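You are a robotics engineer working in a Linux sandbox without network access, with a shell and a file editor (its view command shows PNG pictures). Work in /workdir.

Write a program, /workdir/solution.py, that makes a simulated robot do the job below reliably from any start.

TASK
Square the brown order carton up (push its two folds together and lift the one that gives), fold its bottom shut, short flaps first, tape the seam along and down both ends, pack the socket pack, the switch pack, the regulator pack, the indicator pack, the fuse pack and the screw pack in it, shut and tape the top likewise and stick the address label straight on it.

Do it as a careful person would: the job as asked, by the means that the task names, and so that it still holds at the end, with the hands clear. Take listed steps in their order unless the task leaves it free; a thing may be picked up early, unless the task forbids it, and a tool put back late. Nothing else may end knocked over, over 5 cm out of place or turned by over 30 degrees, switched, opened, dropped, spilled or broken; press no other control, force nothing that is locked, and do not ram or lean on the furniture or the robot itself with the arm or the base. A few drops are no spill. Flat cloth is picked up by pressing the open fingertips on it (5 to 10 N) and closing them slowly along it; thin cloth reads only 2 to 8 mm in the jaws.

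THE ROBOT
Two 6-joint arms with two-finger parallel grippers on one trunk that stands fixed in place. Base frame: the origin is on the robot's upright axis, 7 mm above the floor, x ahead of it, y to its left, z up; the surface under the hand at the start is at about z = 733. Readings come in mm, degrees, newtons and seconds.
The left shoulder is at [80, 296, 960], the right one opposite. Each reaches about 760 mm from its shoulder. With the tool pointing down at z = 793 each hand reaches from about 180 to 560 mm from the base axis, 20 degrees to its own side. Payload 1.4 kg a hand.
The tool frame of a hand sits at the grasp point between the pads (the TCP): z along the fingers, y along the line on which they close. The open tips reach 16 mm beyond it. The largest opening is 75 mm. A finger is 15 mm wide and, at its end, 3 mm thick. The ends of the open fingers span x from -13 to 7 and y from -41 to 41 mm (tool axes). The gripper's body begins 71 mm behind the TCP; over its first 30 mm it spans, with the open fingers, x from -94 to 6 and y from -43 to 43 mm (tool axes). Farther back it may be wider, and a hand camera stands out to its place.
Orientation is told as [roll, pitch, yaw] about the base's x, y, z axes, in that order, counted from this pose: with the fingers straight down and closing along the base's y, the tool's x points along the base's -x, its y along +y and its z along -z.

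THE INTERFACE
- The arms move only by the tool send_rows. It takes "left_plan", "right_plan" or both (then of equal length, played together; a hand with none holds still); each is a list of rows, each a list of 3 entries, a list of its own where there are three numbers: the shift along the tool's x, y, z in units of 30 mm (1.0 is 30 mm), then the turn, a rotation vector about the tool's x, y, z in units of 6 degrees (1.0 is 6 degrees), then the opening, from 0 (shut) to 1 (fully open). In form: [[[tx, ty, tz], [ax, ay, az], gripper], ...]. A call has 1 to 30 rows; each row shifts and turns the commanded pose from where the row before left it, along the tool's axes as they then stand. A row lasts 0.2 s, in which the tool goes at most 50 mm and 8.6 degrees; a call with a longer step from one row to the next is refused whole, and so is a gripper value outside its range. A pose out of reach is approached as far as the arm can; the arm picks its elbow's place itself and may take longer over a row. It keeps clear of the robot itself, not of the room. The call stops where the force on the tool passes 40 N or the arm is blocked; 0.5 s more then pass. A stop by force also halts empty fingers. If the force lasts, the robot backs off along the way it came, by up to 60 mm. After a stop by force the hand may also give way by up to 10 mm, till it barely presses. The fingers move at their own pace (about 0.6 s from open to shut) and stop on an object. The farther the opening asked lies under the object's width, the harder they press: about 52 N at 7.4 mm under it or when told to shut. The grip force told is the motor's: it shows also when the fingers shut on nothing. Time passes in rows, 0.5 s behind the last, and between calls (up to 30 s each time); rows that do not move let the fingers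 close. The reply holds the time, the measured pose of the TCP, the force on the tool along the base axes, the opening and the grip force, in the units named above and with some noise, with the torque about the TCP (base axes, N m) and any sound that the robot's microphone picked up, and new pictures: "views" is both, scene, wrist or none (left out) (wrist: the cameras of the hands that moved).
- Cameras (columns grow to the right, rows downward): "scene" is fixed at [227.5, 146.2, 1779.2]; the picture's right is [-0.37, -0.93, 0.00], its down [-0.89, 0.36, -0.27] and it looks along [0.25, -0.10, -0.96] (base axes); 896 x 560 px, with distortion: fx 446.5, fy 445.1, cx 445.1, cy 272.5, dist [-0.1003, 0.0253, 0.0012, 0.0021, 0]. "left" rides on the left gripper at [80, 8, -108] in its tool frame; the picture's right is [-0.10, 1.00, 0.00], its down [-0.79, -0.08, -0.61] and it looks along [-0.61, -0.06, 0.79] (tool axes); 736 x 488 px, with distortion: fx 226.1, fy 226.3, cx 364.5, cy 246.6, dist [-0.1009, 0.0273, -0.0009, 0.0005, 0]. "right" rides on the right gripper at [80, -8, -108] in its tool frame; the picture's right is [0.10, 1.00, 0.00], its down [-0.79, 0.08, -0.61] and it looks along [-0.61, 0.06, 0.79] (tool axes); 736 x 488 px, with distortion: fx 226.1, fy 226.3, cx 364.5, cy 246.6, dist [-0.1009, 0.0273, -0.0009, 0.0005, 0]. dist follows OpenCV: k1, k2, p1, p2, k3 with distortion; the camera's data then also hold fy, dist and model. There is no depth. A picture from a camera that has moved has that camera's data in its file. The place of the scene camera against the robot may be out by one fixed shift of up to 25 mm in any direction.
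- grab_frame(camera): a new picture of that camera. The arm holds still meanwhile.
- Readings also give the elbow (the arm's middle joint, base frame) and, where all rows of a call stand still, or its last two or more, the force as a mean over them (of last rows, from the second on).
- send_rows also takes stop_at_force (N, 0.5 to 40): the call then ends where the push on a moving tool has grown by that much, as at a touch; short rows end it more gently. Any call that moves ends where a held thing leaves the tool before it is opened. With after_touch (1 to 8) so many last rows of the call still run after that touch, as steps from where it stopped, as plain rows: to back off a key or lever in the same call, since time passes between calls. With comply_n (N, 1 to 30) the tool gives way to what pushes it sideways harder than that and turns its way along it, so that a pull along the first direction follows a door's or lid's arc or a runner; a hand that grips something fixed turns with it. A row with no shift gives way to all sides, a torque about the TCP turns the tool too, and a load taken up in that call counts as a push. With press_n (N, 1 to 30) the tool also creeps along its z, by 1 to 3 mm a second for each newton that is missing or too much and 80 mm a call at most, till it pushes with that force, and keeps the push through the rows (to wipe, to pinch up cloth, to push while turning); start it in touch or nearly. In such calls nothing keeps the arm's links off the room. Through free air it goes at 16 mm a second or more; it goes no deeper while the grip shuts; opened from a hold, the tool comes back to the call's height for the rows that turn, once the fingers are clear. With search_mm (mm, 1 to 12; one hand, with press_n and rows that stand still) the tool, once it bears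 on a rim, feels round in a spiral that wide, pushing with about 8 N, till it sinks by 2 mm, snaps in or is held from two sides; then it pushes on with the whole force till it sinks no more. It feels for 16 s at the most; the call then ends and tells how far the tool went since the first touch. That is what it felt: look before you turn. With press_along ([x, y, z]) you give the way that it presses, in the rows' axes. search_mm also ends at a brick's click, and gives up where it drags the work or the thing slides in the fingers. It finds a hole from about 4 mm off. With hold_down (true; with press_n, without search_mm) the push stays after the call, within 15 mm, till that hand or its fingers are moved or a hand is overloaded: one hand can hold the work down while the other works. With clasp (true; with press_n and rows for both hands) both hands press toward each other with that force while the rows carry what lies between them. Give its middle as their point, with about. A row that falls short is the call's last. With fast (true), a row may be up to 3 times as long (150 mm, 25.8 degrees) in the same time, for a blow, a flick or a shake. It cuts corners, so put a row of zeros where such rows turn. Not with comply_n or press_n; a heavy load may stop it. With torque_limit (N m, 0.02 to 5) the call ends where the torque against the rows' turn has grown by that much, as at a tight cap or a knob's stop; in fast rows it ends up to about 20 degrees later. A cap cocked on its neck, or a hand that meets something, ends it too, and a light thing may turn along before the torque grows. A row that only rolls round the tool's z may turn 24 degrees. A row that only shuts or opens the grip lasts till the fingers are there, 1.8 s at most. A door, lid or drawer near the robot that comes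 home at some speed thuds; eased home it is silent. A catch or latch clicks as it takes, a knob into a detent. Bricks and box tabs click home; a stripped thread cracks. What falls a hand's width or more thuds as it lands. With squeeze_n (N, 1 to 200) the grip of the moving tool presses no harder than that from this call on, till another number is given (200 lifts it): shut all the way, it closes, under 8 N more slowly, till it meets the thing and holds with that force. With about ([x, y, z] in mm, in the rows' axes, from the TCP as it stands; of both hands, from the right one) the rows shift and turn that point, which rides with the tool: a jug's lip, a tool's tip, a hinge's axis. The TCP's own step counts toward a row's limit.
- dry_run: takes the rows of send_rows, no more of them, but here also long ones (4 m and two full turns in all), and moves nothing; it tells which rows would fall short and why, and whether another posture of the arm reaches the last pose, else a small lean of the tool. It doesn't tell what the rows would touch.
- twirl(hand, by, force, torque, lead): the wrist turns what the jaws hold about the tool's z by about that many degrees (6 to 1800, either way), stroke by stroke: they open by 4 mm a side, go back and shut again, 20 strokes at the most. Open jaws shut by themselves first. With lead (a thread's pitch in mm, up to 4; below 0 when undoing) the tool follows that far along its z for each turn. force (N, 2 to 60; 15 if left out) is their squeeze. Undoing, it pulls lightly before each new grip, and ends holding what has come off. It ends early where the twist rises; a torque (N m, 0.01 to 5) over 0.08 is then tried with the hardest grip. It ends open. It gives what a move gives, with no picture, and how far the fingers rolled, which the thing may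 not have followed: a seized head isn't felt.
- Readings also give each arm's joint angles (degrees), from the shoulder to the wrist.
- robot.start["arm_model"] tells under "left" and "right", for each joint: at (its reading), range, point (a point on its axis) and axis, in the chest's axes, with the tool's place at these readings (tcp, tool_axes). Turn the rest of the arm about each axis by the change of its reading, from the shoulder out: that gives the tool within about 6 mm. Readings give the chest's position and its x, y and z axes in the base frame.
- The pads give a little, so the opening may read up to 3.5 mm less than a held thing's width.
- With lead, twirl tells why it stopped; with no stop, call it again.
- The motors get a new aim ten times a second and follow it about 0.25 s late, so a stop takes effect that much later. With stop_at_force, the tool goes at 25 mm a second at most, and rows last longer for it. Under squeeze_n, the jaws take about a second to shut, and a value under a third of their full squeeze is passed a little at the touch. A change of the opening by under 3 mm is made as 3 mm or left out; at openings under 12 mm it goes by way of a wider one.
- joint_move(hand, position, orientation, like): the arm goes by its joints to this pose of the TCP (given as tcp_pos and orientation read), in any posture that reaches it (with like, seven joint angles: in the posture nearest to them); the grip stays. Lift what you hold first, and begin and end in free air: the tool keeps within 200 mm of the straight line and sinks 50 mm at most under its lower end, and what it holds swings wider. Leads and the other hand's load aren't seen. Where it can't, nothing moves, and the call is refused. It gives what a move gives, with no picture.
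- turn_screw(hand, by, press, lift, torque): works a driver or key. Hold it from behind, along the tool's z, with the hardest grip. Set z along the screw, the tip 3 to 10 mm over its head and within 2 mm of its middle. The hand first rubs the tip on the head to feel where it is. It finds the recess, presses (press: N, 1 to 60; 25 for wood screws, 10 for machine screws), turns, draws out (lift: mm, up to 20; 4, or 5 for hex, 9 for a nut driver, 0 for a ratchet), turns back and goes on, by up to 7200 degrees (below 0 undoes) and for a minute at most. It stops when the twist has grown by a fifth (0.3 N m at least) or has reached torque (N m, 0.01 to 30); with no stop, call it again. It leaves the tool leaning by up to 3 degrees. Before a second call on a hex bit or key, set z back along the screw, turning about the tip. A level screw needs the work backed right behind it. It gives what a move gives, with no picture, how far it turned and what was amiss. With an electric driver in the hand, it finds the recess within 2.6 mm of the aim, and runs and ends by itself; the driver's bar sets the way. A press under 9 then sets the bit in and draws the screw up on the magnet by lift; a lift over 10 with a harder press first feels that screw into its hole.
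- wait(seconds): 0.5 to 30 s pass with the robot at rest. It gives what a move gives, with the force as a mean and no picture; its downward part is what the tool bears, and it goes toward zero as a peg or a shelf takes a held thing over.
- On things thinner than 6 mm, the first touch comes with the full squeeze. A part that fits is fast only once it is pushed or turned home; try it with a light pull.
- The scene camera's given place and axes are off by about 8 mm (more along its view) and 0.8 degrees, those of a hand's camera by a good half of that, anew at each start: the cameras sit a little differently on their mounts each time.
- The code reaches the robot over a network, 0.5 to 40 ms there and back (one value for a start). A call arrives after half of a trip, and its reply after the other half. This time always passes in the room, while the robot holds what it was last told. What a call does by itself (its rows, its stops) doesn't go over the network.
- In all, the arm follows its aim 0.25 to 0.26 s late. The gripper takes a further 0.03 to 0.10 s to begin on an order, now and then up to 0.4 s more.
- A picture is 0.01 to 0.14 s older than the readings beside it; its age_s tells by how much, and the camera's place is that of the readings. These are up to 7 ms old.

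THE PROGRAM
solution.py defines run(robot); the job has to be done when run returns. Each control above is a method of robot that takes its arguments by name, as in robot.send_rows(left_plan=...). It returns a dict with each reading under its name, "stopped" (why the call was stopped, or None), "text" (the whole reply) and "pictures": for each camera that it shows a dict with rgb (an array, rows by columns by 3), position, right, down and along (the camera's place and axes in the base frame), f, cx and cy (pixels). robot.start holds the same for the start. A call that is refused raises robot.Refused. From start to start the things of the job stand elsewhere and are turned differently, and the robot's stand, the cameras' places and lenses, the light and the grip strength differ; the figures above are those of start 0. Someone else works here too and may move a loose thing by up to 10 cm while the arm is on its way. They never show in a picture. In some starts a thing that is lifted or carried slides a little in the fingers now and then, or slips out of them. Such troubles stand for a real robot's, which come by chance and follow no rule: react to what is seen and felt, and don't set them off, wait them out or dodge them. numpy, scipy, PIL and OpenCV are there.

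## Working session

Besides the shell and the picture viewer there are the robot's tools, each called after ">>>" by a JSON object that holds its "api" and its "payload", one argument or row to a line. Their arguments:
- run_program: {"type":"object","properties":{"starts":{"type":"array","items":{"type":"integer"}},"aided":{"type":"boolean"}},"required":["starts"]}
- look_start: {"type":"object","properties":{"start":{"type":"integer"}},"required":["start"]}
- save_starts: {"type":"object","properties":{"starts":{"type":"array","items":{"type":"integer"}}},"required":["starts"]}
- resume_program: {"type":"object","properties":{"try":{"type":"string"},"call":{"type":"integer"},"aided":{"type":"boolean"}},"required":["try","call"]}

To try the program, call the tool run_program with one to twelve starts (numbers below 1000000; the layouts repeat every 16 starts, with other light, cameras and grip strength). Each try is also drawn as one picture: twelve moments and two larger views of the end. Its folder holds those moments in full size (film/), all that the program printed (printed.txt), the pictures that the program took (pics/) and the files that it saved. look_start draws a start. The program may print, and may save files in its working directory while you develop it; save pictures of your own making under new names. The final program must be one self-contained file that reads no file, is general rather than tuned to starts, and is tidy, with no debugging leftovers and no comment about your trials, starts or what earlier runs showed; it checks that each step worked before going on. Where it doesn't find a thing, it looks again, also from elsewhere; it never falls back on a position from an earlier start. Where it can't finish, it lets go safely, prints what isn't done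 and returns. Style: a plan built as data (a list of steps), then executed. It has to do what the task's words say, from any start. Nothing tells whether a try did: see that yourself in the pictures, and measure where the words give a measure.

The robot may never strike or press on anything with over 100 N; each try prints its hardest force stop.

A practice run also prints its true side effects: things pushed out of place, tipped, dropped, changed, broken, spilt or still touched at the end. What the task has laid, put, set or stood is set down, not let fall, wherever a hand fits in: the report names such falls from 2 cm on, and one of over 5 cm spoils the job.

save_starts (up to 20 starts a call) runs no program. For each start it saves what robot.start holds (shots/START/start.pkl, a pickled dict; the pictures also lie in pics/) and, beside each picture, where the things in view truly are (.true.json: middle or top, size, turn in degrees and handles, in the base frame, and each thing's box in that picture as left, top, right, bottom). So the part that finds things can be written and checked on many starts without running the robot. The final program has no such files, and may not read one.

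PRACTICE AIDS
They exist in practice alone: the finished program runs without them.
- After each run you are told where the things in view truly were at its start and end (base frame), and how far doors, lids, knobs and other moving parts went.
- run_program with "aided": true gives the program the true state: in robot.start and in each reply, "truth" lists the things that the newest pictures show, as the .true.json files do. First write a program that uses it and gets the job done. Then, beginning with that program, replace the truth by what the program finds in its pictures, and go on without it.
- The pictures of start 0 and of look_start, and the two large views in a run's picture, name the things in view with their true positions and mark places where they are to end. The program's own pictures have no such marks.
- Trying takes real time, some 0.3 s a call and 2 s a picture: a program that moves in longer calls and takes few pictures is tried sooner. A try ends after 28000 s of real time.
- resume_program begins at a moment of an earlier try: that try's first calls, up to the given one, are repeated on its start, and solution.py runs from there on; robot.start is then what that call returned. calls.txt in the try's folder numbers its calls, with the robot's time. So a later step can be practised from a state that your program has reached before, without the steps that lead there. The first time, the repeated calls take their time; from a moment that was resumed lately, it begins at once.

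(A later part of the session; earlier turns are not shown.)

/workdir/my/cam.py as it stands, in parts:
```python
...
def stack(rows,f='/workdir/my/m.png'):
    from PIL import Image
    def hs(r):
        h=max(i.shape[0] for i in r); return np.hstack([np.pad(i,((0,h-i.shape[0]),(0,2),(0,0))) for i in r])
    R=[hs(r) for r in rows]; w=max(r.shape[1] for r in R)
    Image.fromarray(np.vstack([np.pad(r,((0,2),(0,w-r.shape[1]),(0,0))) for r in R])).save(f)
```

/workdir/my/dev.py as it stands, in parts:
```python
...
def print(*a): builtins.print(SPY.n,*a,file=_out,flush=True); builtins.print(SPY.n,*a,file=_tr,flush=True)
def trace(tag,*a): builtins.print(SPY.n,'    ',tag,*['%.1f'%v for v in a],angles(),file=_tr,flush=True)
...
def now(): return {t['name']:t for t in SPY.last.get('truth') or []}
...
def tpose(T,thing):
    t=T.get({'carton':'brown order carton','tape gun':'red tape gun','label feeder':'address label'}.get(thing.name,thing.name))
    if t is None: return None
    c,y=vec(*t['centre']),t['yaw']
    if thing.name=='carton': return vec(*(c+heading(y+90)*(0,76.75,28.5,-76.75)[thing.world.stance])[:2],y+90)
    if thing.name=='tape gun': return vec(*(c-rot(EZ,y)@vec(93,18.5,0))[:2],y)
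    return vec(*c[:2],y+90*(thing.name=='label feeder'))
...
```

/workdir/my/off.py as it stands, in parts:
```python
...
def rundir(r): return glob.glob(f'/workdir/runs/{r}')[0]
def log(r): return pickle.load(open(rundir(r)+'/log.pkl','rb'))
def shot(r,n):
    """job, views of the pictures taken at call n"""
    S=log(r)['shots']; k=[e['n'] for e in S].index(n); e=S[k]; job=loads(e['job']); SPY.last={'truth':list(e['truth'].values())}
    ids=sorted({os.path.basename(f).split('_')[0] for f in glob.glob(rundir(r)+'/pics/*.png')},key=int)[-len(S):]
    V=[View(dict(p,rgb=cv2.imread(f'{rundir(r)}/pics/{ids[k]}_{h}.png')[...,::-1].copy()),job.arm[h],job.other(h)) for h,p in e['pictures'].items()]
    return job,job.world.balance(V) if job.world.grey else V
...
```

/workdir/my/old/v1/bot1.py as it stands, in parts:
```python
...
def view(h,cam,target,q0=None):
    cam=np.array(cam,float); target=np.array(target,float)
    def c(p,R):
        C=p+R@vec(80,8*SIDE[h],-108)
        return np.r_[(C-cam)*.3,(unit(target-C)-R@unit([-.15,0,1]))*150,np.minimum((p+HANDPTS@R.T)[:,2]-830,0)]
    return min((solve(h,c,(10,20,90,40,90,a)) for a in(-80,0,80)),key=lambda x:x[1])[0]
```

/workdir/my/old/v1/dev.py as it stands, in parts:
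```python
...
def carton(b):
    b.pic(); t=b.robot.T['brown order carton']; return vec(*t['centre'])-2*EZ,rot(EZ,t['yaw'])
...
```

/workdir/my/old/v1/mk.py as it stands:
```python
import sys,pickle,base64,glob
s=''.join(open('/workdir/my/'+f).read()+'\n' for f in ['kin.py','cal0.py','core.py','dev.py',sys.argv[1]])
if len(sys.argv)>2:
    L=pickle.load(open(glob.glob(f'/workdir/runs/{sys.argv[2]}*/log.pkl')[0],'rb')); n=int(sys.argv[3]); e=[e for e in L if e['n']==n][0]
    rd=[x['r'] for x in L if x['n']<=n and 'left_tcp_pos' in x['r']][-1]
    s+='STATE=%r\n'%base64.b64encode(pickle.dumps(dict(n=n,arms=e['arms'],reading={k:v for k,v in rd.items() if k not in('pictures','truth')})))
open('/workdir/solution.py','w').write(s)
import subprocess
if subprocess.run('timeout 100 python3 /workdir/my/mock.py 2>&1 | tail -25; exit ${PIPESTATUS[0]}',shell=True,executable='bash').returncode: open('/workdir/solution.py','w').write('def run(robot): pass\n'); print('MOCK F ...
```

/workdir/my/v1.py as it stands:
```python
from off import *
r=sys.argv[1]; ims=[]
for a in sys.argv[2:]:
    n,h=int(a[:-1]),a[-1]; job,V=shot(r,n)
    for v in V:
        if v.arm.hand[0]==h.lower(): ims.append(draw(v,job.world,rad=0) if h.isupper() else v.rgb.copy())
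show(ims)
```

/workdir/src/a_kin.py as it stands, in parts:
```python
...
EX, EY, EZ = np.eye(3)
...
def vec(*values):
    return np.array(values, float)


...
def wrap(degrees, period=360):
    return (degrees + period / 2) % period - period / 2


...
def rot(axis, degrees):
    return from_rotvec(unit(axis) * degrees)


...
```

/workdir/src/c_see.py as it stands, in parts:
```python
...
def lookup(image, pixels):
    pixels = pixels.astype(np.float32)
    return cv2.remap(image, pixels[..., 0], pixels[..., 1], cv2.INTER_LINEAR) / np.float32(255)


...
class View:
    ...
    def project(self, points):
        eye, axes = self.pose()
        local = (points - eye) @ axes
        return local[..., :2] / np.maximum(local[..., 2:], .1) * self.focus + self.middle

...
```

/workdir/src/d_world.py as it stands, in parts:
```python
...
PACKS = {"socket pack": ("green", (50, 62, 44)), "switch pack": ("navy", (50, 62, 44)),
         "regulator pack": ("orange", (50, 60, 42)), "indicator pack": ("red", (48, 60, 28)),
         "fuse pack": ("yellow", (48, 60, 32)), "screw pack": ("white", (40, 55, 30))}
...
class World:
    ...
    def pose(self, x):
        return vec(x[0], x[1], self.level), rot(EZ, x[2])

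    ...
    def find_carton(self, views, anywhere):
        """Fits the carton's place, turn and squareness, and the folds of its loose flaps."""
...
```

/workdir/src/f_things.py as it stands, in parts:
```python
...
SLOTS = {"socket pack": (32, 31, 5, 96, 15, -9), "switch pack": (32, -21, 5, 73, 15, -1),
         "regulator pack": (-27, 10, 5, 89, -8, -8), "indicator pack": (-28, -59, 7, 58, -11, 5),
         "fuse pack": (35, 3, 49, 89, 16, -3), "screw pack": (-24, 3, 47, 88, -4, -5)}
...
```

```bash
cd /workdir && cat src/c_see.py; grep "see screw.*held\|inside" runs/085_start59/trace.txt | tail -2;  grep "see screw.*held\|inside" runs/085_start52/trace.txt | tail -2
```

```text
# ---------------------------------------------------------------- seeing

def colours(shift=0.0, card=.4):
    """Lowest and highest hue, saturation and brightness (the table's is 1), for the packs' shift of hue
    and the carton's saturation."""
    return {"brown": ((20, .55 * card, .22), (46, card + .25, 9)),
            "green": ((90, .28, .15), (150, 1, 9)),
            "yellow": ((39 + shift / 2, 1.1 * card, .18), (64, 1, 9)),
            "orange": ((11 + shift, 1.22 * card, .16), (32 + shift, 1, 9)),
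            "red": ((-24, .38, .15), (11 + shift, 1, 9)),
            "navy": ((185, .11, .1), (245, .7, 1)),
            "pale": ((-40, 0, .15), (320, .55 * card, 9)),
            "scarlet": ((-22, .3, .15), (15, 1, 9)),
            "amber": ((17, card + .1, .15), (42, 1, 9))}


def lookup(image, pixels):
    pixels = pixels.astype(np.float32)
    return cv2.remap(image, pixels[..., 0], pixels[..., 1], cv2.INTER_LINEAR) / np.float32(255)


def hue_image(rgb):
    hsv = cv2.cvtColor(rgb.astype(np.float32), cv2.COLOR_RGB2HSV)
    hsv[..., 0] = (hsv[..., 0] + 40) % 360 - 40
    return hsv


def own_hand(width):
    """Solids, in the tool's axes, that cover the gripper as its own camera sees it."""
    parts = [block(-98, 10, -56, 56, -110, -62), block(-80, -6, -40, 40, -260, -110)]
    for side in (1, -1):
        inner = width / 2 - 2
        parts.append(np.array([block(-90, 10, inner, inner + 46, -70, 0)[0],
                               block(-9, 10, inner, inner + 9, 0, 19)[1]]) * (1, side, 1))
    return parts


class View:
    """A hand camera's picture, free of distortion, whose place follows the arm's trim."""

    def __init__(self, picture, arm, other):
        self.arm, self.q = arm, arm.q
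        p, R = arm.told
        self.seat = (R.T @ (picture["position"] - p),
                     R.T @ np.array([picture[axis] for axis in ("right", "down", "along")]).T)
        self.focus, self.middle = vec(picture["f"], picture.get("fy", picture["f"])), vec(picture["cx"], picture["cy"])
        lens = np.vstack([np.column_stack([np.diag(self.focus), self.middle]), EZ])
        raw = cv2.undistort(picture["rgb"], lens, vec(*picture.get("dist", np.zeros(5))))
        self.rgb = cv2.GaussianBlur(raw, (0, 0), .6)
        self.free = self.unblocked(raw.any(-1), other)

    def pose(self):
        p, R = self.arm.place(self.q)
        return p + R @ (self.seat[0] + self.arm.trim[15:18]), R @ from_rotvec(self.arm.trim[18:]) @ self.seat[1]

    def rays(self, pixels):
        """Unit rays in the camera's axes."""
        rays = np.concatenate([(pixels - self.middle) / self.focus, np.ones((*pixels.shape[:-1], 1))], -1)
        return rays / np.linalg.norm(rays, axis=-1, keepdims=True)

    def project(self, points):
        eye, axes = self.pose()
        local = (points - eye) @ axes
        return local[..., :2] / np.maximum(local[..., 2:], .1) * self.focus + self.middle

    def unblocked(self, filled, other):
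        """The part of the picture that neither hand nor arm hides."""
        height, width = filled.shape
        rays = self.rays(np.stack(np.meshgrid(np.arange(1.5, width, 4), np.arange(1.5, height, 4)), -1))
        hidden = np.zeros(rays.shape[:2], bool)
        for solid in own_hand(self.arm.width):
            hidden |= pierced(faces(solid), self.seat[0] + self.arm.trim[15:18], rays @ self.seat[1].T)
        eye, axes = self.pose()
        own, others = (arm.balls(arm.posture(arm.q))[:ARM_BALLS] for arm in (self.arm, other))
        for *centre, radius in (*others, *own[WRIST_BALL:]):
            local = (centre - eye) @ axes
            hidden |= rays @ local > math.sqrt(max(0, local @ local - (radius + 10) ** 2))
        shown = cv2.resize((~hidden).astype(np.uint8), (width, height)) & filled
        return 255 * cv2.erode(shown, np.ones((5, 5)))

    def tint(self):
        """The colour cast, from the many grey pixels."""
        pixels = self.rgb[::4, ::4].reshape(-1, 3)
        logs = np.log(pixels[(pixels.max(1) < 245) & (pixels.min(1) > 25)])
        return np.exp(np.median(logs - logs.mean(1, keepdims=True), 0))

    def balance(self, grey, limits):
        self.grey = grey
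        hsv = hue_image(self.rgb / 255 / grey)
        self.mask = {colour: cv2.inRange(hsv, *span) & self.free for colour, span in limits.items()}
        self.mask["white"] = (np.clip(160 * (hsv[..., 2] * (1 - hsv[..., 1]) - .3), 0, 255)).astype(np.uint8) & self.free


class Thing:
    """Something made of coloured prisms. On the table, x is its place, its turn and whatever else shapes it;
    in a hand, x is how far it has slid and turned between the jaws."""

    def __init__(self, name, world, build, x=NOTHING, weight=(0, NOTHING), bulk=()):
        self.name, self.world, self.build, self.x = name, world, build, np.array(x, float)
        self.weight, self.bulk = weight, np.array(bulk, float)
        self.holder = self.grasp = self.source = None

    def seat(self, x=None):
        """The tool's pose in the thing's own axes."""
        x = self.x if x is None else x
        return Way(self.grasp.p + self.grasp.R @ (x[0], 0, x[1]), self.grasp.R @ rot(EY, x[2]))

    def pose(self, x=None):
        if self.holder is None:
            return self.world.pose(self.x if x is None else x)
        (p, R), seat = self.holder.place(self.holder.q), self.seat(x)
        return p - R @ seat.R.T @ seat.p, R @ seat.R.T

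    def parts(self, x=None):
        x = self.x if x is None else x
        origin, axes = self.pose(x)
        return [(colour, origin + solid @ axes.T) for colour, solid in self.build(*x[3:])]

    def corners(self, x=None):
        return np.vstack([solid.reshape(-1, 3) for _, solid in self.parts(x)])


def outline(solid, eye):
    """The pairs of corners that bound a prism as seen from the eye, each pair in the same sense."""
    normals, offsets = faces(solid)
    front, n = normals @ eye > offsets, solid.shape[1]
    rays = solid.reshape(-1, 3) - eye
    return [(a, b) if cross(rays[a], rays[b]) @ rays.mean(0) < 0 else (b, a) for i in range(n)
            for a, b, other in ((i, (i + 1) % n, n), (n + i, n + (i + 1) % n, n + 1), (i, n + i, (i - 1) % n))
            if front[i] != front[other]]


def edges(view, thing, things, radius):
    """Where the thing's outline truly runs: the two corners of each edge and a ray that touches it.
    Also gives the number of outline points that were in sight."""
    eye, found, first, tried = view.pose()[0], [np.zeros((0, 5))], 0, 0
    parts = thing.parts()
    hiding = [faces(solid) for other in things if other is not thing for _, solid in other.parts()]
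    for colour, solid in parts:
        corners, start = solid.reshape(-1, 3), first
        first += len(corners)
        spots = [(i, j, t) for i, j in outline(solid, eye) for length in [norm(corners[i] - corners[j])] if length > 8
                 for t in np.linspace(0, 1, int(length / (5 + length / 30)) + 2)[1:-1]]
        if not colour or not spots:
            continue
        i, j, t = map(np.array, zip(*spots))
        along = corners[j] - corners[i]
        points = corners[i] + t[:, None] * along
        outward = np.cross(along, points - eye)
        outward *= (np.sign(((points - corners.mean(0)) * outward).sum(1)) / np.linalg.norm(outward, axis=1))[:, None]
        pixels = view.project(points)
        keep = lookup(view.free, pixels[None])[0] > .5
        if not keep.any():
            continue
        for planes in hiding + [faces(other) for shade, other in parts if shade and other is not solid]:
            keep &= ~pierced(planes, eye, points + 2 * outward - eye)
        tried += keep.sum()
        normals = (view.project(points + along * 1e-3) - pixels)[:, ::-1] * (1, -1)
        normals *= (np.sign(((view.project(points + outward) - pixels) * normals).sum(1))
                    / (np.linalg.norm(normals, axis=1) + 1e-12))[:, None]
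        scale = np.clip(np.linalg.norm(points - eye, axis=1, keepdims=True) / 226, .25, 1)
        good, true = crossings(view, colour, pixels, normals, round(radius / scale.mean()))
        found.append(np.column_stack([start + i, start + j, scale * view.rays(true)])[keep & good])
    found = np.vstack(found)
    return (found[:, 0].astype(int), found[:, 1].astype(int), found[:, 2:]), tried


def crossings(view, colour, pixels, normals, radius):
    """Along each normal: whether the colour gives way to something grey, and exactly where."""
    steps = np.arange(-radius - 4, radius + 4.1, .5)
    lines = pixels[:, None] + steps[:, None] * normals[:, None]
    total = np.cumsum(lookup(view.mask[colour], lines), 1)
    drop = (2 * total[:, 8:-8] - total[:, 2:-14] - total[:, 14:-2]) / 6 * (1 - .004 * abs(steps[8:-8]))
    near = np.take_along_axis(lines, (drop.argmax(1)[:, None] + np.arange(1, 16))[..., None], 1)
    shades = lookup(view.rgb, near) / view.grey
    inside, outside = shades[:, :3].mean(1), shades[:, -3:].mean(1) + 1e-6
    good = (drop.max(1) > (.08 if colour == "white" else .7)) & (lookup(view.free, near).min(1) > .5)
    telling = inside - outside
    telling -= .95 * outside * ((telling * outside).sum(1) / (outside ** 2).sum(1))[:, None]
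    share = np.einsum("nkc,nc->nk", shades[:, 2:-2] - outside[:, None], telling)
    share = np.clip(share / (((inside - outside) * telling).sum(1)[:, None] + 1e-9), 0, 1)
    return good & (outside.min(1) > .68 * outside.max(1)), near[:, 2] + normals * (share.sum(1)[:, None] / 2 - .25)


def misses(pose, corners, match):
    """How far the matched rays pass outside their edges: in pixels or, from close by, in millimetres."""
    (eye, axes), (i, j, rays) = pose, match
    normals = np.cross(corners[i] - eye, corners[j] - eye)
    return 226 * (normals * (rays @ axes.T)).sum(1) / np.linalg.norm(normals, axis=1)


def refine(thing, views, things, radii=(8, 4, 3), spread=vec(15, 15, 10)):
    """Fits the thing to its outlines; gives the share of the outline that agrees."""
    start = thing.x.copy()
    for radius in radii:
        found = [(view.pose(), *edges(view, thing, things, radius)) for view in views]

        def residuals(x):
            corners = thing.corners(x)
            return np.concatenate([misses(pose, corners, match) for pose, match, _ in found])

        thing.x, r = solve(residuals, thing.x, spread, max(.8, radius / 5), centre=start)
    return float(np.exp(-r * r / 3).sum() / (15 + sum(tried for *_, tried in found)))


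def cover(thing, views, colour, steps):
    """Shifts, turns and folds a large thing until it covers the most of its colour and the least else."""
    worth = [cv2.resize(2 * view.mask[colour].astype(np.float32) - view.free, None, fx=.25, fy=.25,
                        interpolation=cv2.INTER_AREA) / 255 for view in views]
    start = thing.x.copy()

    def score(x):
        solids, total = np.array([solid.reshape(-1, 3) for _, solid in thing.parts(x)]), 0
        for view, chart in zip(views, worth):
            shadow = np.zeros(chart.shape, np.uint8)
            for pixels in np.clip(4 * view.project(solids) - 6, -1e4, 1e4).astype(np.int32):
                cv2.fillConvexPoly(shadow, cv2.convexHull(pixels), 1, shift=4)
            total += chart[shadow > 0].sum()
        return total - 15 * (abs(x - start) / steps).sum()

    best = score(start)
    for scale in (1, 1, 1, 1, 1, .5, .5, .5, .25, .25, .12):
        for step in scale * np.vstack([sign * np.diag(steps)[steps > 1] for sign in (1, -1)]):
            value = score(thing.x + step)
            if value > best:
                best, thing.x = value, thing.x + step
    return best


CELL = 4
GRID = np.stack(np.meshgrid(np.arange(40, 960, CELL), np.arange(-840, 960, CELL), 0, indexing="ij"), -1)[:, :, 0]


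def paint(chart, points, value, origin=GRID[0, 0]):
    """Fills the hull of some points on a chart of the table."""
    cells = (points.reshape(-1, 3) - origin)[:, 1::-1] / CELL
    cv2.fillConvexPoly(chart, cv2.convexHull((16 * cells).astype(np.int32)), value, shift=4)


def gaps(shapes):
    """A function that tells how far points lie from the nearest of these shapes, seen from above."""
    chart = np.ones(GRID.shape[:2], np.uint8)
    for shape in shapes:
        paint(chart, shape, 0)
    chart = CELL * cv2.distanceTransform(chart, cv2.DIST_L2, 5)

    def gap(points):
        cells = np.clip(np.rint((points - GRID[0, 0])[..., :2] / CELL).astype(int), 0, np.array(chart.shape) - 1)
        return chart[cells[..., 0], cells[..., 1]]

    return gap


def overhead(views, colour, z):
    """For each cell of a level plane, the share of the views that show the colour there."""
    seen, count, points = 0, .02, (GRID + z * EZ).astype(np.float32)
    for view in views:
        pixels, sight = view.project(points), view.pose()[0] - points
        weight = np.maximum(sight[..., 2], 0) ** 2 / np.einsum("ijk,ijk->ij", sight, sight)
        seen, count = seen + weight * lookup(view.mask[colour], pixels), count + weight * lookup(view.free, pixels)
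    return (seen / count).astype(np.float32)


def search(thing, views, layers, yaws, allowed, count=3):
    """The places and turns at which the thing best matches the views, seen at a height for each colour."""
    charts = {colour: overhead(views, colour, z) for colour, z in layers.items()}
    charts = {colour: np.maximum(chart, np.percentile(chart, 70)) for colour, chart in charts.items()}
    parts, scores = thing.build(*thing.x[3:]), []
    half = int(max(np.linalg.norm(solid[..., :2], axis=-1).max() for _, solid in parts) / CELL) + 5
    for yaw in yaws:
        score = 0
        for colour, chart in charts.items():
            inside, whole = np.zeros((2, 2 * half + 1, 2 * half + 1), np.uint8)
            for shade, solid in parts:
                for image, value in ((whole, 1), (inside, int(shade == colour))):
                    paint(image, solid @ rot(EZ, yaw).T, value, -half * CELL)
            around = cv2.dilate(whole, cv2.getStructuringElement(cv2.MORPH_ELLIPSE, (7, 7))) - inside
            score = score + cv2.filter2D(chart, -1, inside / inside.sum() - around / around.sum())
        scores.append(score * allowed)
    best, turn, places = np.max(scores, 0), np.argmax(scores, 0), []
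    for _ in range(count):
        cell = np.unravel_index(best.argmax(), best.shape)
        places.append((float(best[cell]), vec(*GRID[cell][:2], yaws[turn[cell]])))
        best[np.linalg.norm(GRID - GRID[cell], axis=-1) < 30] = 0
    return [place for score, place in places if score >= .6 * places[0][0]]


def landmark(views, colour):
    """A small patch of one colour that many views agree on: its place, and each view's ray to it."""
    blobs = []
    for view in views:
        count, labels, stats, middles = cv2.connectedComponentsWithStats(view.mask[colour])
        cut = np.unique(labels[cv2.erode(view.free, np.ones((5, 5)), borderValue=0) < 1])
        eye, axes = view.pose()
        for k in range(1, count):
            ray = view.rays(middles[k])
            far = (eye[2] - 760) / max(-(axes @ ray)[2], .02)
            if k not in cut and stats[k, 4] > 40 and 25 < far * math.sqrt(stats[k, 4] * ray[2] ** 3) / 226 < 130:
                blobs.append((view, ray, eye, axes @ ray, eye + far * axes @ ray))
    options = [(point, [(view, ray) for view, ray, eye, way, _ in blobs if unit(point - eye) @ way > cs(10)[0]])
               for *_, point in blobs]
    return max(options, key=lambda option: len({id(view) for view, _ in option[1]}), default=(NOTHING, []))
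367    see screw [0 0 0] d [0 0 0] 0.00 held err [1 10 -2] 
373    inside 0.70
383    see screw [0 0 0] d [0 0 0] 0.00 held err [0 0 -1] 
389    inside 0.74
```

```bash
cd /workdir/my && python3 v1.py 085_start59 367L 367R 373L 362L; sed -n 135,300p ../src/d_world.py
```

```text
        def whole(y):
            left.trim, right.trim = y[:21].copy(), y[21:42].copy()
            return residuals(y[42:])

        y, _ = solve(whole, np.concatenate([left.trim, right.trim, x]), np.concatenate([TRIM_SPREAD, TRIM_SPREAD, spread]),
                     noise, rounds, np.concatenate([TRIM, TRIM, x]))
        return y[42:]

    def trim_roughly(self, views):
        marks = [landmark(views, colour) for colour in ("green", "yellow", "red", "orange")]

        def residuals(x):
            poses = {view: view.pose() for view in views}
            return 226 * np.concatenate([unit((point - poses[view][0]) @ poses[view][1]) - ray
                                         for point, (_, sights) in zip(x.reshape(-1, 3), marks) for view, ray in sights])

        x = np.concatenate([point for point, _ in marks])
        for noise in (15, 4):
            x = self.adjust(residuals, x, np.tile((60, 60, 8), len(marks)), noise, 3)

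    def trim_finely(self, views, things, radii):
        for radius in radii:
            matches = [(view, k, match) for view in views for k, thing in enumerate(things)
                       for match, _ in [edges(view, thing, self.things, radius)] if len(match[0])]

            def residuals(x):
                self.level, halos = x[-1], x[3::4]
                for thing, values in zip(things, x[:-1].reshape(-1, 4)):
                    thing.x[:3] = values[:3]
                poses, corners = {view: view.pose() for view in views}, [thing.corners() for thing in things]
                return np.concatenate([misses(poses[view], corners[k], match) - halos[k]
                                       for view, k, match in matches])

            x = vec(*np.ravel([(*thing.x[:3], 0) for thing in things]), self.level)
            self.adjust(residuals, x, vec(*(20, 20, 10, .2) * len(things), 20), max(.8, radius / 5), 2)

    def spot(self, thing, views, known, exact=True):
        """Searches the whole table for a thing, away from those known; gives how well it fits."""
        allowed = np.ones(GRID.shape[:2], np.uint8)
        for other in known:
            for _, solid in other.parts() if other is not thing else ():
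                paint(allowed, solid, 0)
        if thing is not self.board:
            paint(allowed, np.vstack([self.board.corners(), self.board.corners() + 400 * EX]), 0)
        layers = {colour: self.level + solid[..., 2].max() for colour, solid in thing.build(*thing.x[3:]) if colour}
        yaws = range(-180, 180, 6) if thing is self.gun else range(-90, 90, 6)
        if thing is self.board:
            layers, yaws, allowed = {"white": self.level + 10}, range(-24, 25, 3), allowed * (GRID[..., 0] > 540)
        places, fits = search(thing, views, layers, yaws, cv2.erode(allowed, np.ones((7, 7)))), []
        thing.x[:3] = places[0]
        if not exact:
            return None
        for place in places:
            for turn in (0, 90) if thing in self.packs else (0,):
                thing.x[:3] = place + turn * EZ
                fits.append((refine(thing, views, known), list(thing.x)))
        fit, thing.x[:] = max(fits)
        return fit

    def seek(self, thing, views):
        """The same, on each of the faces that the thing may lie on."""
        fits, builds = [], pack_builds(thing.name) if thing in self.packs and len(views) > 2 else [thing.build]
        for k, build in enumerate(builds):
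            thing.build = build
            fits.append((self.spot(thing, views, self.things) - .04 * bool(k), k, list(thing.x)))
        fit, k, thing.x[:] = max(fits)
        thing.build = builds[k]
        return fit

    def find_corner(self, views):
        """The table's near edge and its ends: the lines along which the picture changes most."""
        chart = np.log(overhead(views, "white", self.level) + .2)
        middles = np.array([thing.corners().mean(0) for thing in self.things])

        def contrast(point, inward, span):
            if ((middles - point) @ inward).min() < 15:
                return -np.inf
            line = point + np.arange(*span, 12)[:, None] * cross(EZ, inward)
            inner, outer = lookup(chart, np.array([np.maximum(line, (140, -999, 0)) + side * inward - GRID[0, 0]
                                                   for side in (4, -4)])[..., 1::-1] / CELL) * 255
            return np.clip(inner - outer, -.1, .15).sum()

        _, near, yaw = max((contrast(near * EX, heading(yaw), (-450, 650)), near, yaw)
                           for near in range(150, 460, 3) for yaw in np.arange(-22, 22, .5))
        along = heading(yaw + 90)
        ends = [near * EX + ((middles - near * EX) @ along).min() * along - spare * along for spare in range(190, 320, 3)]
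        right = max(ends, key=lambda end: contrast(end, along, (-650, -20))
                    + sum(abs(contrast(end + TABLE * along, -along, (x, x + 200))) for x in (20, 220, 420)))
        self.corner = right + TABLE * along + yaw * EZ

    def turn_carton_right(self, views):
        """Of the flat carton's two like turns, takes the one that has its flaps' slits in the right place."""
        origin, axes = self.carton.pose()
        other = vec(*(origin - 150 * axes[:, 1])[:2], wrap(self.carton.x[2] + 180), 2)

        def slits(x):
            origin, axes = self.carton.pose(x)
            points = origin + np.array([[(t, u, 11) for u in range(-56, -23)] for t in (-110, -90, -70, 70, 90, 110)]) @ axes.T
            lines = [line for view in views for pixels in [view.project(points)]
                     for line in lookup(view.rgb, pixels)[..., 0][lookup(view.free, pixels).min(1) > .5]]
            return np.mean([line.min() / (np.median(line) + 1e-6) for line in lines])

        self.carton.x = min(self.carton.x, other, key=slits)

    def survey(self, views):
        self.learn_colours(views)
        self.trim_roughly(views)
        self.spot(self.board, views, [], False)
        for i, thing in enumerate(self.things):
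            self.spot(thing, views, self.things[:i], False)
        self.turn_carton_right(views)
        self.trim_finely(views, self.things, (14, 8, 5))
        self.turn_carton_right(views)
        fits = {thing: self.seek(thing, views) for thing in self.things[1:]}
        self.trim_finely(views, [self.carton, *(thing for thing in fits if fits[thing] > .25)], (4, 3))
        self.spot(self.board, views, [], False)
        self.find_corner(views)

    def find_carton(self, views, anywhere):
        """Fits the carton's place, turn and squareness, and the folds of its loose flaps."""
        carton = self.carton
        stiff = self.stance == UPRIGHT or self.stance == UPTURNED and carton.x[4] > 60
        steps = vec(25, 25, 12, 20 if self.stance == LYING else .9 if stiff else 4,
                    *(30 if i in self.loose else .01 for i in range(4, 8)))[:len(carton.x)]
        if anywhere:
            cover(carton, views, "brown", steps)
        fit = refine(carton, views, self.things, spread=vec(15, 15, 10, *steps[3:] / 5))
        if stiff:
            carton.x[3] = np.clip(carton.x[3], 87, 93)
        return fit

    def stand(self, stance, place):
        self.stance, (self.carton.build, shape) = stance, STANCES[stance]
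        self.carton.x = vec(*place[:3], *shape)

    def find(self, thing, views, anywhere=True):
        """Looks for a thing where it was and then everywhere; tells whether it was found."""
        before = thing.x.copy(), thing.build
        if thing is self.carton:
            fit = self.find_carton(views, anywhere)
        else:
            fit = refine(thing, views, self.things, (12, 6, 3))
            if anywhere and (fit < .6 or thing in self.packs and len(views) > 2):
                near = thing.x.copy(), thing.build
                anew = self.seek(thing, views) - .1 * (norm((thing.x - near[0])[:2]) > 30)
                if anew < fit:
                    thing.x, thing.build = near
                fit = max(fit, anew)
        note(self, thing, before[0], fit)  #DEV
        found = fit >= .3 and (anywhere or abs(thing.x - before[0])[:3].max() < 12)
        if not found:
            thing.x, thing.build = before
        return foundTraceback (most recent call last):
  File "/workdir/my/v1.py", line 4, in <module>
    n,h=int(a[:-1]),a[-1]; job,V=shot(r,n)
                                 ~~~~^^^^^
  File "/workdir/my/off.py", line 11, in shot
    S=log(r)['shots']; k=[e['n'] for e in S].index(n); e=S[k]; job=loads(e['job']); SPY.last={'truth':list(e['truth'].values())}
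                         ~~~~~~~~~~~~~~~~~~~~~~~~~^^^
ValueError: 362 is not in list
```

View /workdir/my/m.png

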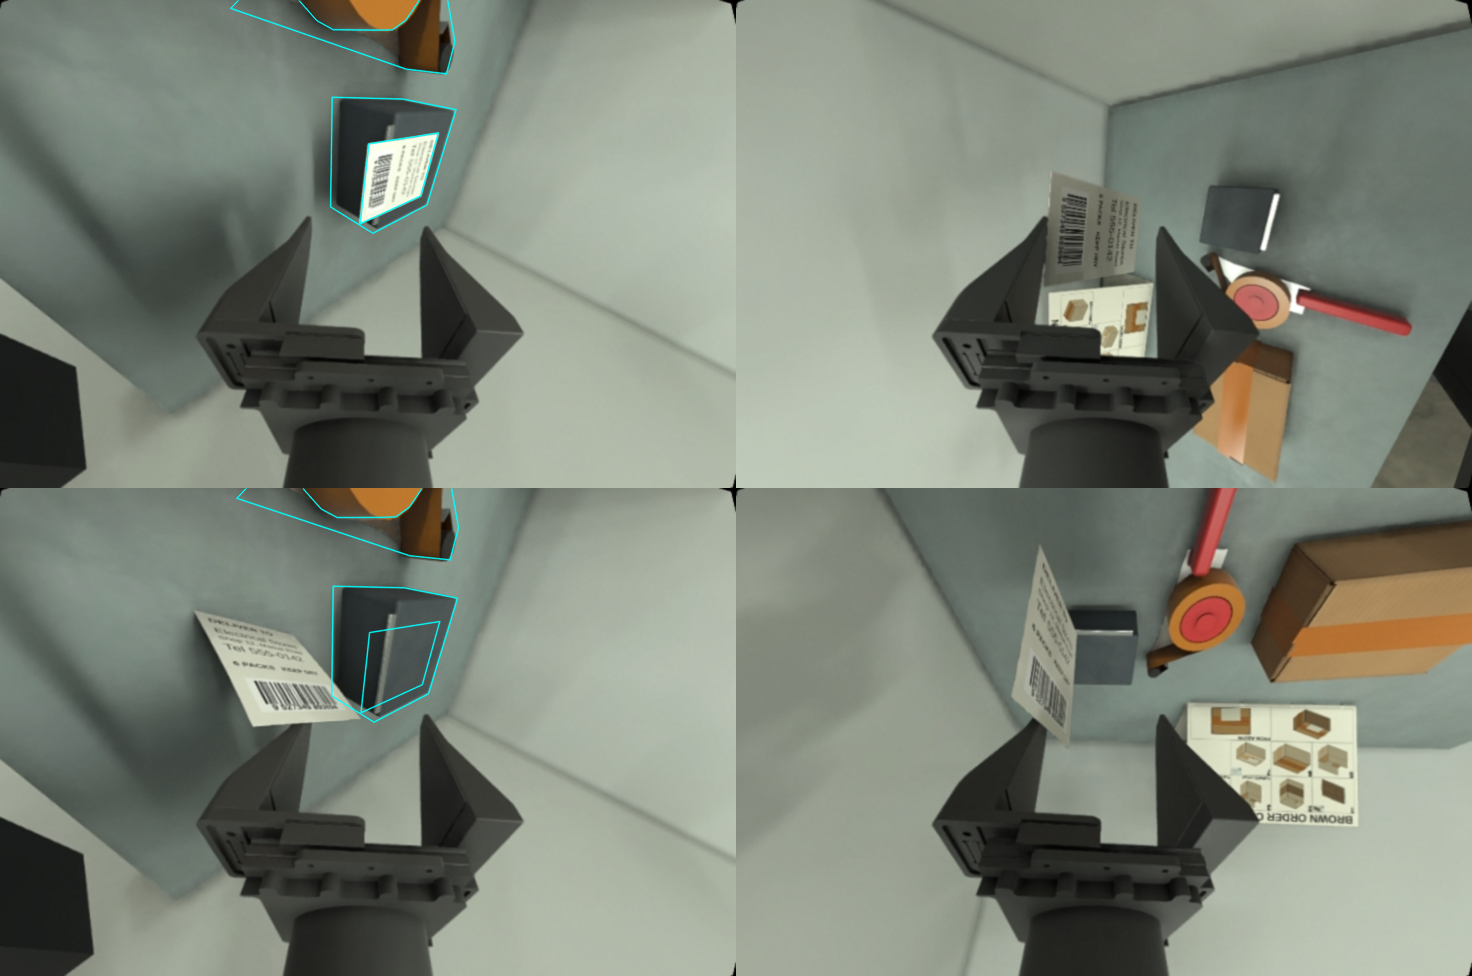

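```bash
cd /workdir/my && python3 v1.py 085_start59 367L 367R 373L 373l
```

```text
(no output)
```

View /workdir/my/m.png

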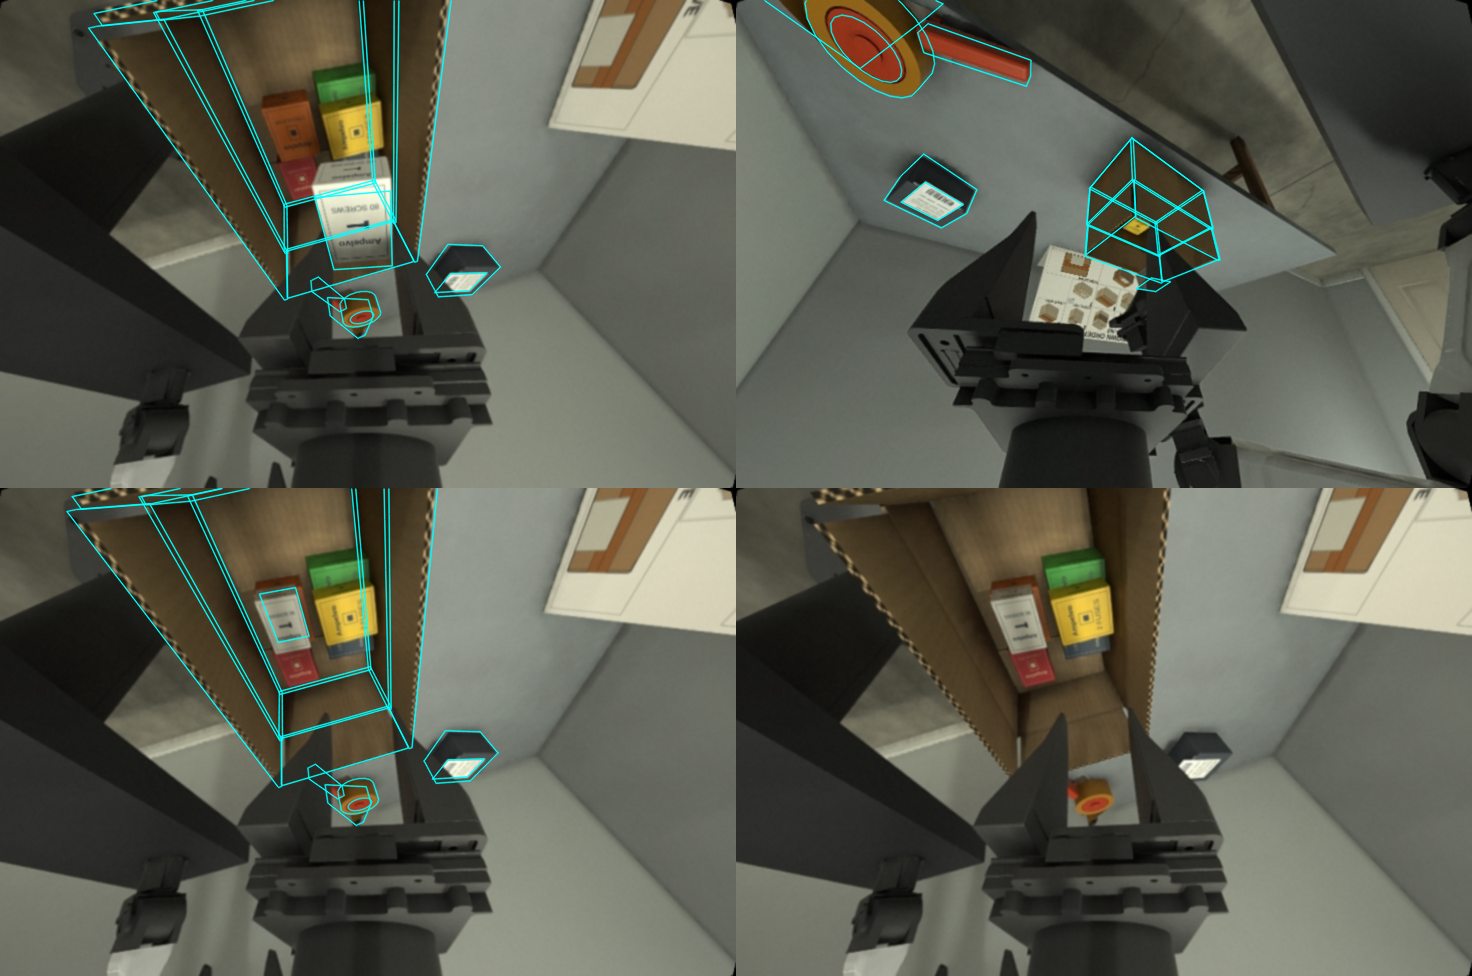

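```bash
cd /workdir/my && cat > in1.py <<'E'
from off import *
def seen_inside(job, pack, view):
    colour, size = PACKS[pack.name]
    across, along, height = SLOTS[pack.name][:3]
    origin, axes = job.world.carton.pose()
    spots = np.stack(np.meshgrid(1.2 * across + np.arange(-18, 19, 3), np.arange(-100, 101, 2), height + size[2] / 2), -1)[:, :, 0]
    shown = lookup(view.mask["pale" if colour == "white" else colour], view.project(origin + spots @ axes.T)).mean(1) > .25
    ys=spots[shown,0,1]
    return (np.median(ys), 2*len(ys)) if len(ys) else (999,0)
E={}
for r in sys.argv[1:]:
    S=log(r)['shots']; ns=[int(l.split()[0]) for l in open(rundir(r)+'/trace.txt') if '   inside' in l]; out=[]
    for n in ns:
        job,V=shot(r,n); W=job.world; p=W.things[3]; T=now()
        if p.name[:3] in('reg','ind'): continue
        x=tpose(T,W.carton); x[2]=wrap(x[2],180); t=((vec(*T[p.name]['centre'])-x)@rot(EZ,x[2]))[1]
        a,l=seen_inside(job,p,V[0]); W.find_carton(V,False); b,_=seen_inside(job,p,V[0])
        out.append('%s %3.0f (%3.0f %3.0f) L%d'%(p.name[:3],t,a-t,b-t,l)); E.setdefault(p.name,[]).append((a-t,b-t))
    print(r,*out)
for k,v in E.items(): print(k,np.mean(v,0).round(1).tolist(),np.std(v,0).round(1).tolist())
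E
python3 in1.py $(ls ../runs | grep ^085)
```

```text
085_start49 soc  30 (  1  -1) L56 swi -30 (  9  -4) L56 fus   6 ( -4  -3) L54 scr   6 ( -4  -5) L58
085_start50 soc  22 (  0  -2) L58 swi -33 (  7  -5) L54 fus   4 ( -1  -1) L60 scr   1 ( -1  -1) L62
085_start51 soc  24 ( -0  -0) L58 swi -33 (  5  -4) L54 fus  -2 ( -4  -2) L58 scr   5 ( -4   0) L64
085_start52 soc  25 (  1   1) L66 swi -42 (  2  -7) L58 fus   0 ( -2  -4) L58 scr  -8 ( -2  -2) L58
085_start53 soc  24 (  1  -3) L60 swi -30 (  4  -8) L54 fus   0 (  1  -3) L60 scr   1 ( -2  -2) L60
085_start54 soc  28 (  1   1) L64 swi -31 (  6  -3) L56 fus  -2 ( -0  -1) L58 scr  -6 ( -3  -2) L60
085_start55 soc  23 (  2  -2) L60 swi -31 (  3  -6) L54 fus   1 ( -2  -4) L60 scr  -6 ( -1  -2) L60
085_start56 soc  24 (  1   1) L64 swi -29 (  8  -6) L52 fus   4 ( -3  -3) L60 scr   2 ( -3  -3) L64
085_start57 soc  23 (  1  -1) L58 swi -31 (  5  -6) L54 fus   7 ( -2  -3) L60 scr   2 ( -4  -5) L58
085_start58 soc  24 (  1   0) L60 swi -31 (  3  -5) L54 fus   6 ( -2  -3) L58 scr  -3 ( -3  -5) L58
085_start59 soc  26 (  0  -1) L58 swi -29 (  4  -5) L52 fus   6 ( -1  -1) L60 scr  10 ( -2  -1) L62
085_start60 soc  30 (  0  -2) L58 swi -29 (  9  -4) L54 fus  10 ( -1  -1) L60 scr   4 ( -1  -1) L64
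socket pack [0.6, -0.9] [0.6, 1.2]
switch pack [5.3, -5.3] [2.3, 1.4]
fuse pack [-1.7, -2.4] [1.3, 1.1]
screw pack [-2.5, -2.4] [1.1, 1.6]
```

```bash
cd /workdir && cat my/ed.py my/mk.py my/x5.py; cp -r src my/old/src085; grep -n "inside" my/mock.py
```

```text
import glob
def sub(f,a,b,n=1):
    f=glob.glob(f'/workdir/src/{f}*')[0] if len(f)==1 else f
    s=open(f).read(); assert a in s,(f,a); open(f,'w').write(s.replace(a,b) if n==0 else s.replace(a,b,n))
def cut(f,a,z,b):
    """replace from a up to (not incl.) z"""
    f=glob.glob(f'/workdir/src/{f}*')[0]; s=open(f).read(); i=s.index(a); j=s.index(z,i+1) if z else len(s); open(f,'w').write(s[:i]+b+s[j:])
"""mk.py [last=N] [tries=N] [from=run_start:step,...] [extra=file] [mock=layouts] | final"""
import sys,pickle,base64,glob,subprocess
A=dict(a.split('=') if '=' in a else (a,1) for a in sys.argv[1:])
s=''.join(open(f).read() for f in sorted(glob.glob('/workdir/src/*.py')))
if 'final' in A:
    s=''.join(l for l in s.splitlines(True) if not l.rstrip().endswith('#DEV')); compile(s,'s','exec'); open('/workdir/solution.py','w').write(s); sys.exit()
s+=open('/workdir/my/dev.py').read()+'LAST=%s\n'%A.get('last',99)
if 'tries' in A: s+='TRIES=%s\n'%A['tries']
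if 'first' in A: s+='FIRST=%s\n'%A['first']
if 'extra' in A: s+=open('/workdir/my/'+A['extra']).read()
for k in A['from'].split(',') if 'from' in A else []:
    r,i=k.split(':'); st=[x for x in pickle.load(open(f'/workdir/runs/{r}/log.pkl','rb'))['states'] if x['next']==int(i)][0]
    s+='STATES.append(%r)\n'%base64.b64encode(pickle.dumps(st)); print('resume',r,'call',st['n'])
compile(s,'s','exec'); open('/workdir/solution.py','w').write(s)
if 'mock' in A: subprocess.run('OMP_NUM_THREADS=1 timeout 500 python3 /workdir/my/mock.py '+A['mock'].replace(',',' '),shell=True)

def after(job):
    W=job.world; k0=int(abs(W.gun.x[0]))
    for j in range(3):
        pack=W.packs[(k0+2*j+j//2)%6]; k=1+(k0//6+j)%2
        flat,standing=pack.build,pack_builds(pack.name)[k]; x,y,z=size_of(pack)
        G=pack_grasps(pack,[126],(0,180) if k==1 else (90,-90),back=0,depth=z/2+3)
        try:
            if not usable(job,'left',pack,G):
                g,p=berth(job,'left',pack,usable(job,'left',pack,pack_grasps(pack,(85,70,58),(90,-90,0,180))),G,(-90,90,0,180),28)
                take(job,'left',pack,g,PACK_SQUEEZE); put(job,pack,p)
            g=usable(job,'left',pack,G)[0]
            pack.build=standing; t,p=berth(job,'left',pack,next_grasps(pack)[:1],pack_grasps(pack,(85,70),(90,-90,0,180)),(-75,105,15,195),28); pack.build=flat
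            take(job,'left',pack,g,PACK_SQUEEZE); pack.build,pack.grasp=standing,t; reseat(pack); put(job,pack,p); print('  !stood',pack.name,size_of(pack))
        except Trouble as e: print('  !could not stand',pack.name,e); attempt(job,'lg',let_go)
        pack.build=flat
    def sizes(): print('  !true',*[(p.name[:3],round(np.diff(SPY.T[p.name]['foot_top_z'])[0]),size_of(p)[2]) for p in W.packs if p.name in SPY.T])
    attempt(job,'lg',let_go); sizes()
    carry_out(job,('gather',gather_packs,False))
    attempt(job,'lg',let_go); sizes()
27:    World.survey=_survey; World.find=lambda *a,**k:True; World.balance=lambda s,v:v; holds=lambda *a:True; refine=lambda *a,**k:1; note=lambda *a:0; cover=lambda *a,**k:0; lies_inside=lambda *a:True; label_pose=lambda *a:NOTHING
```

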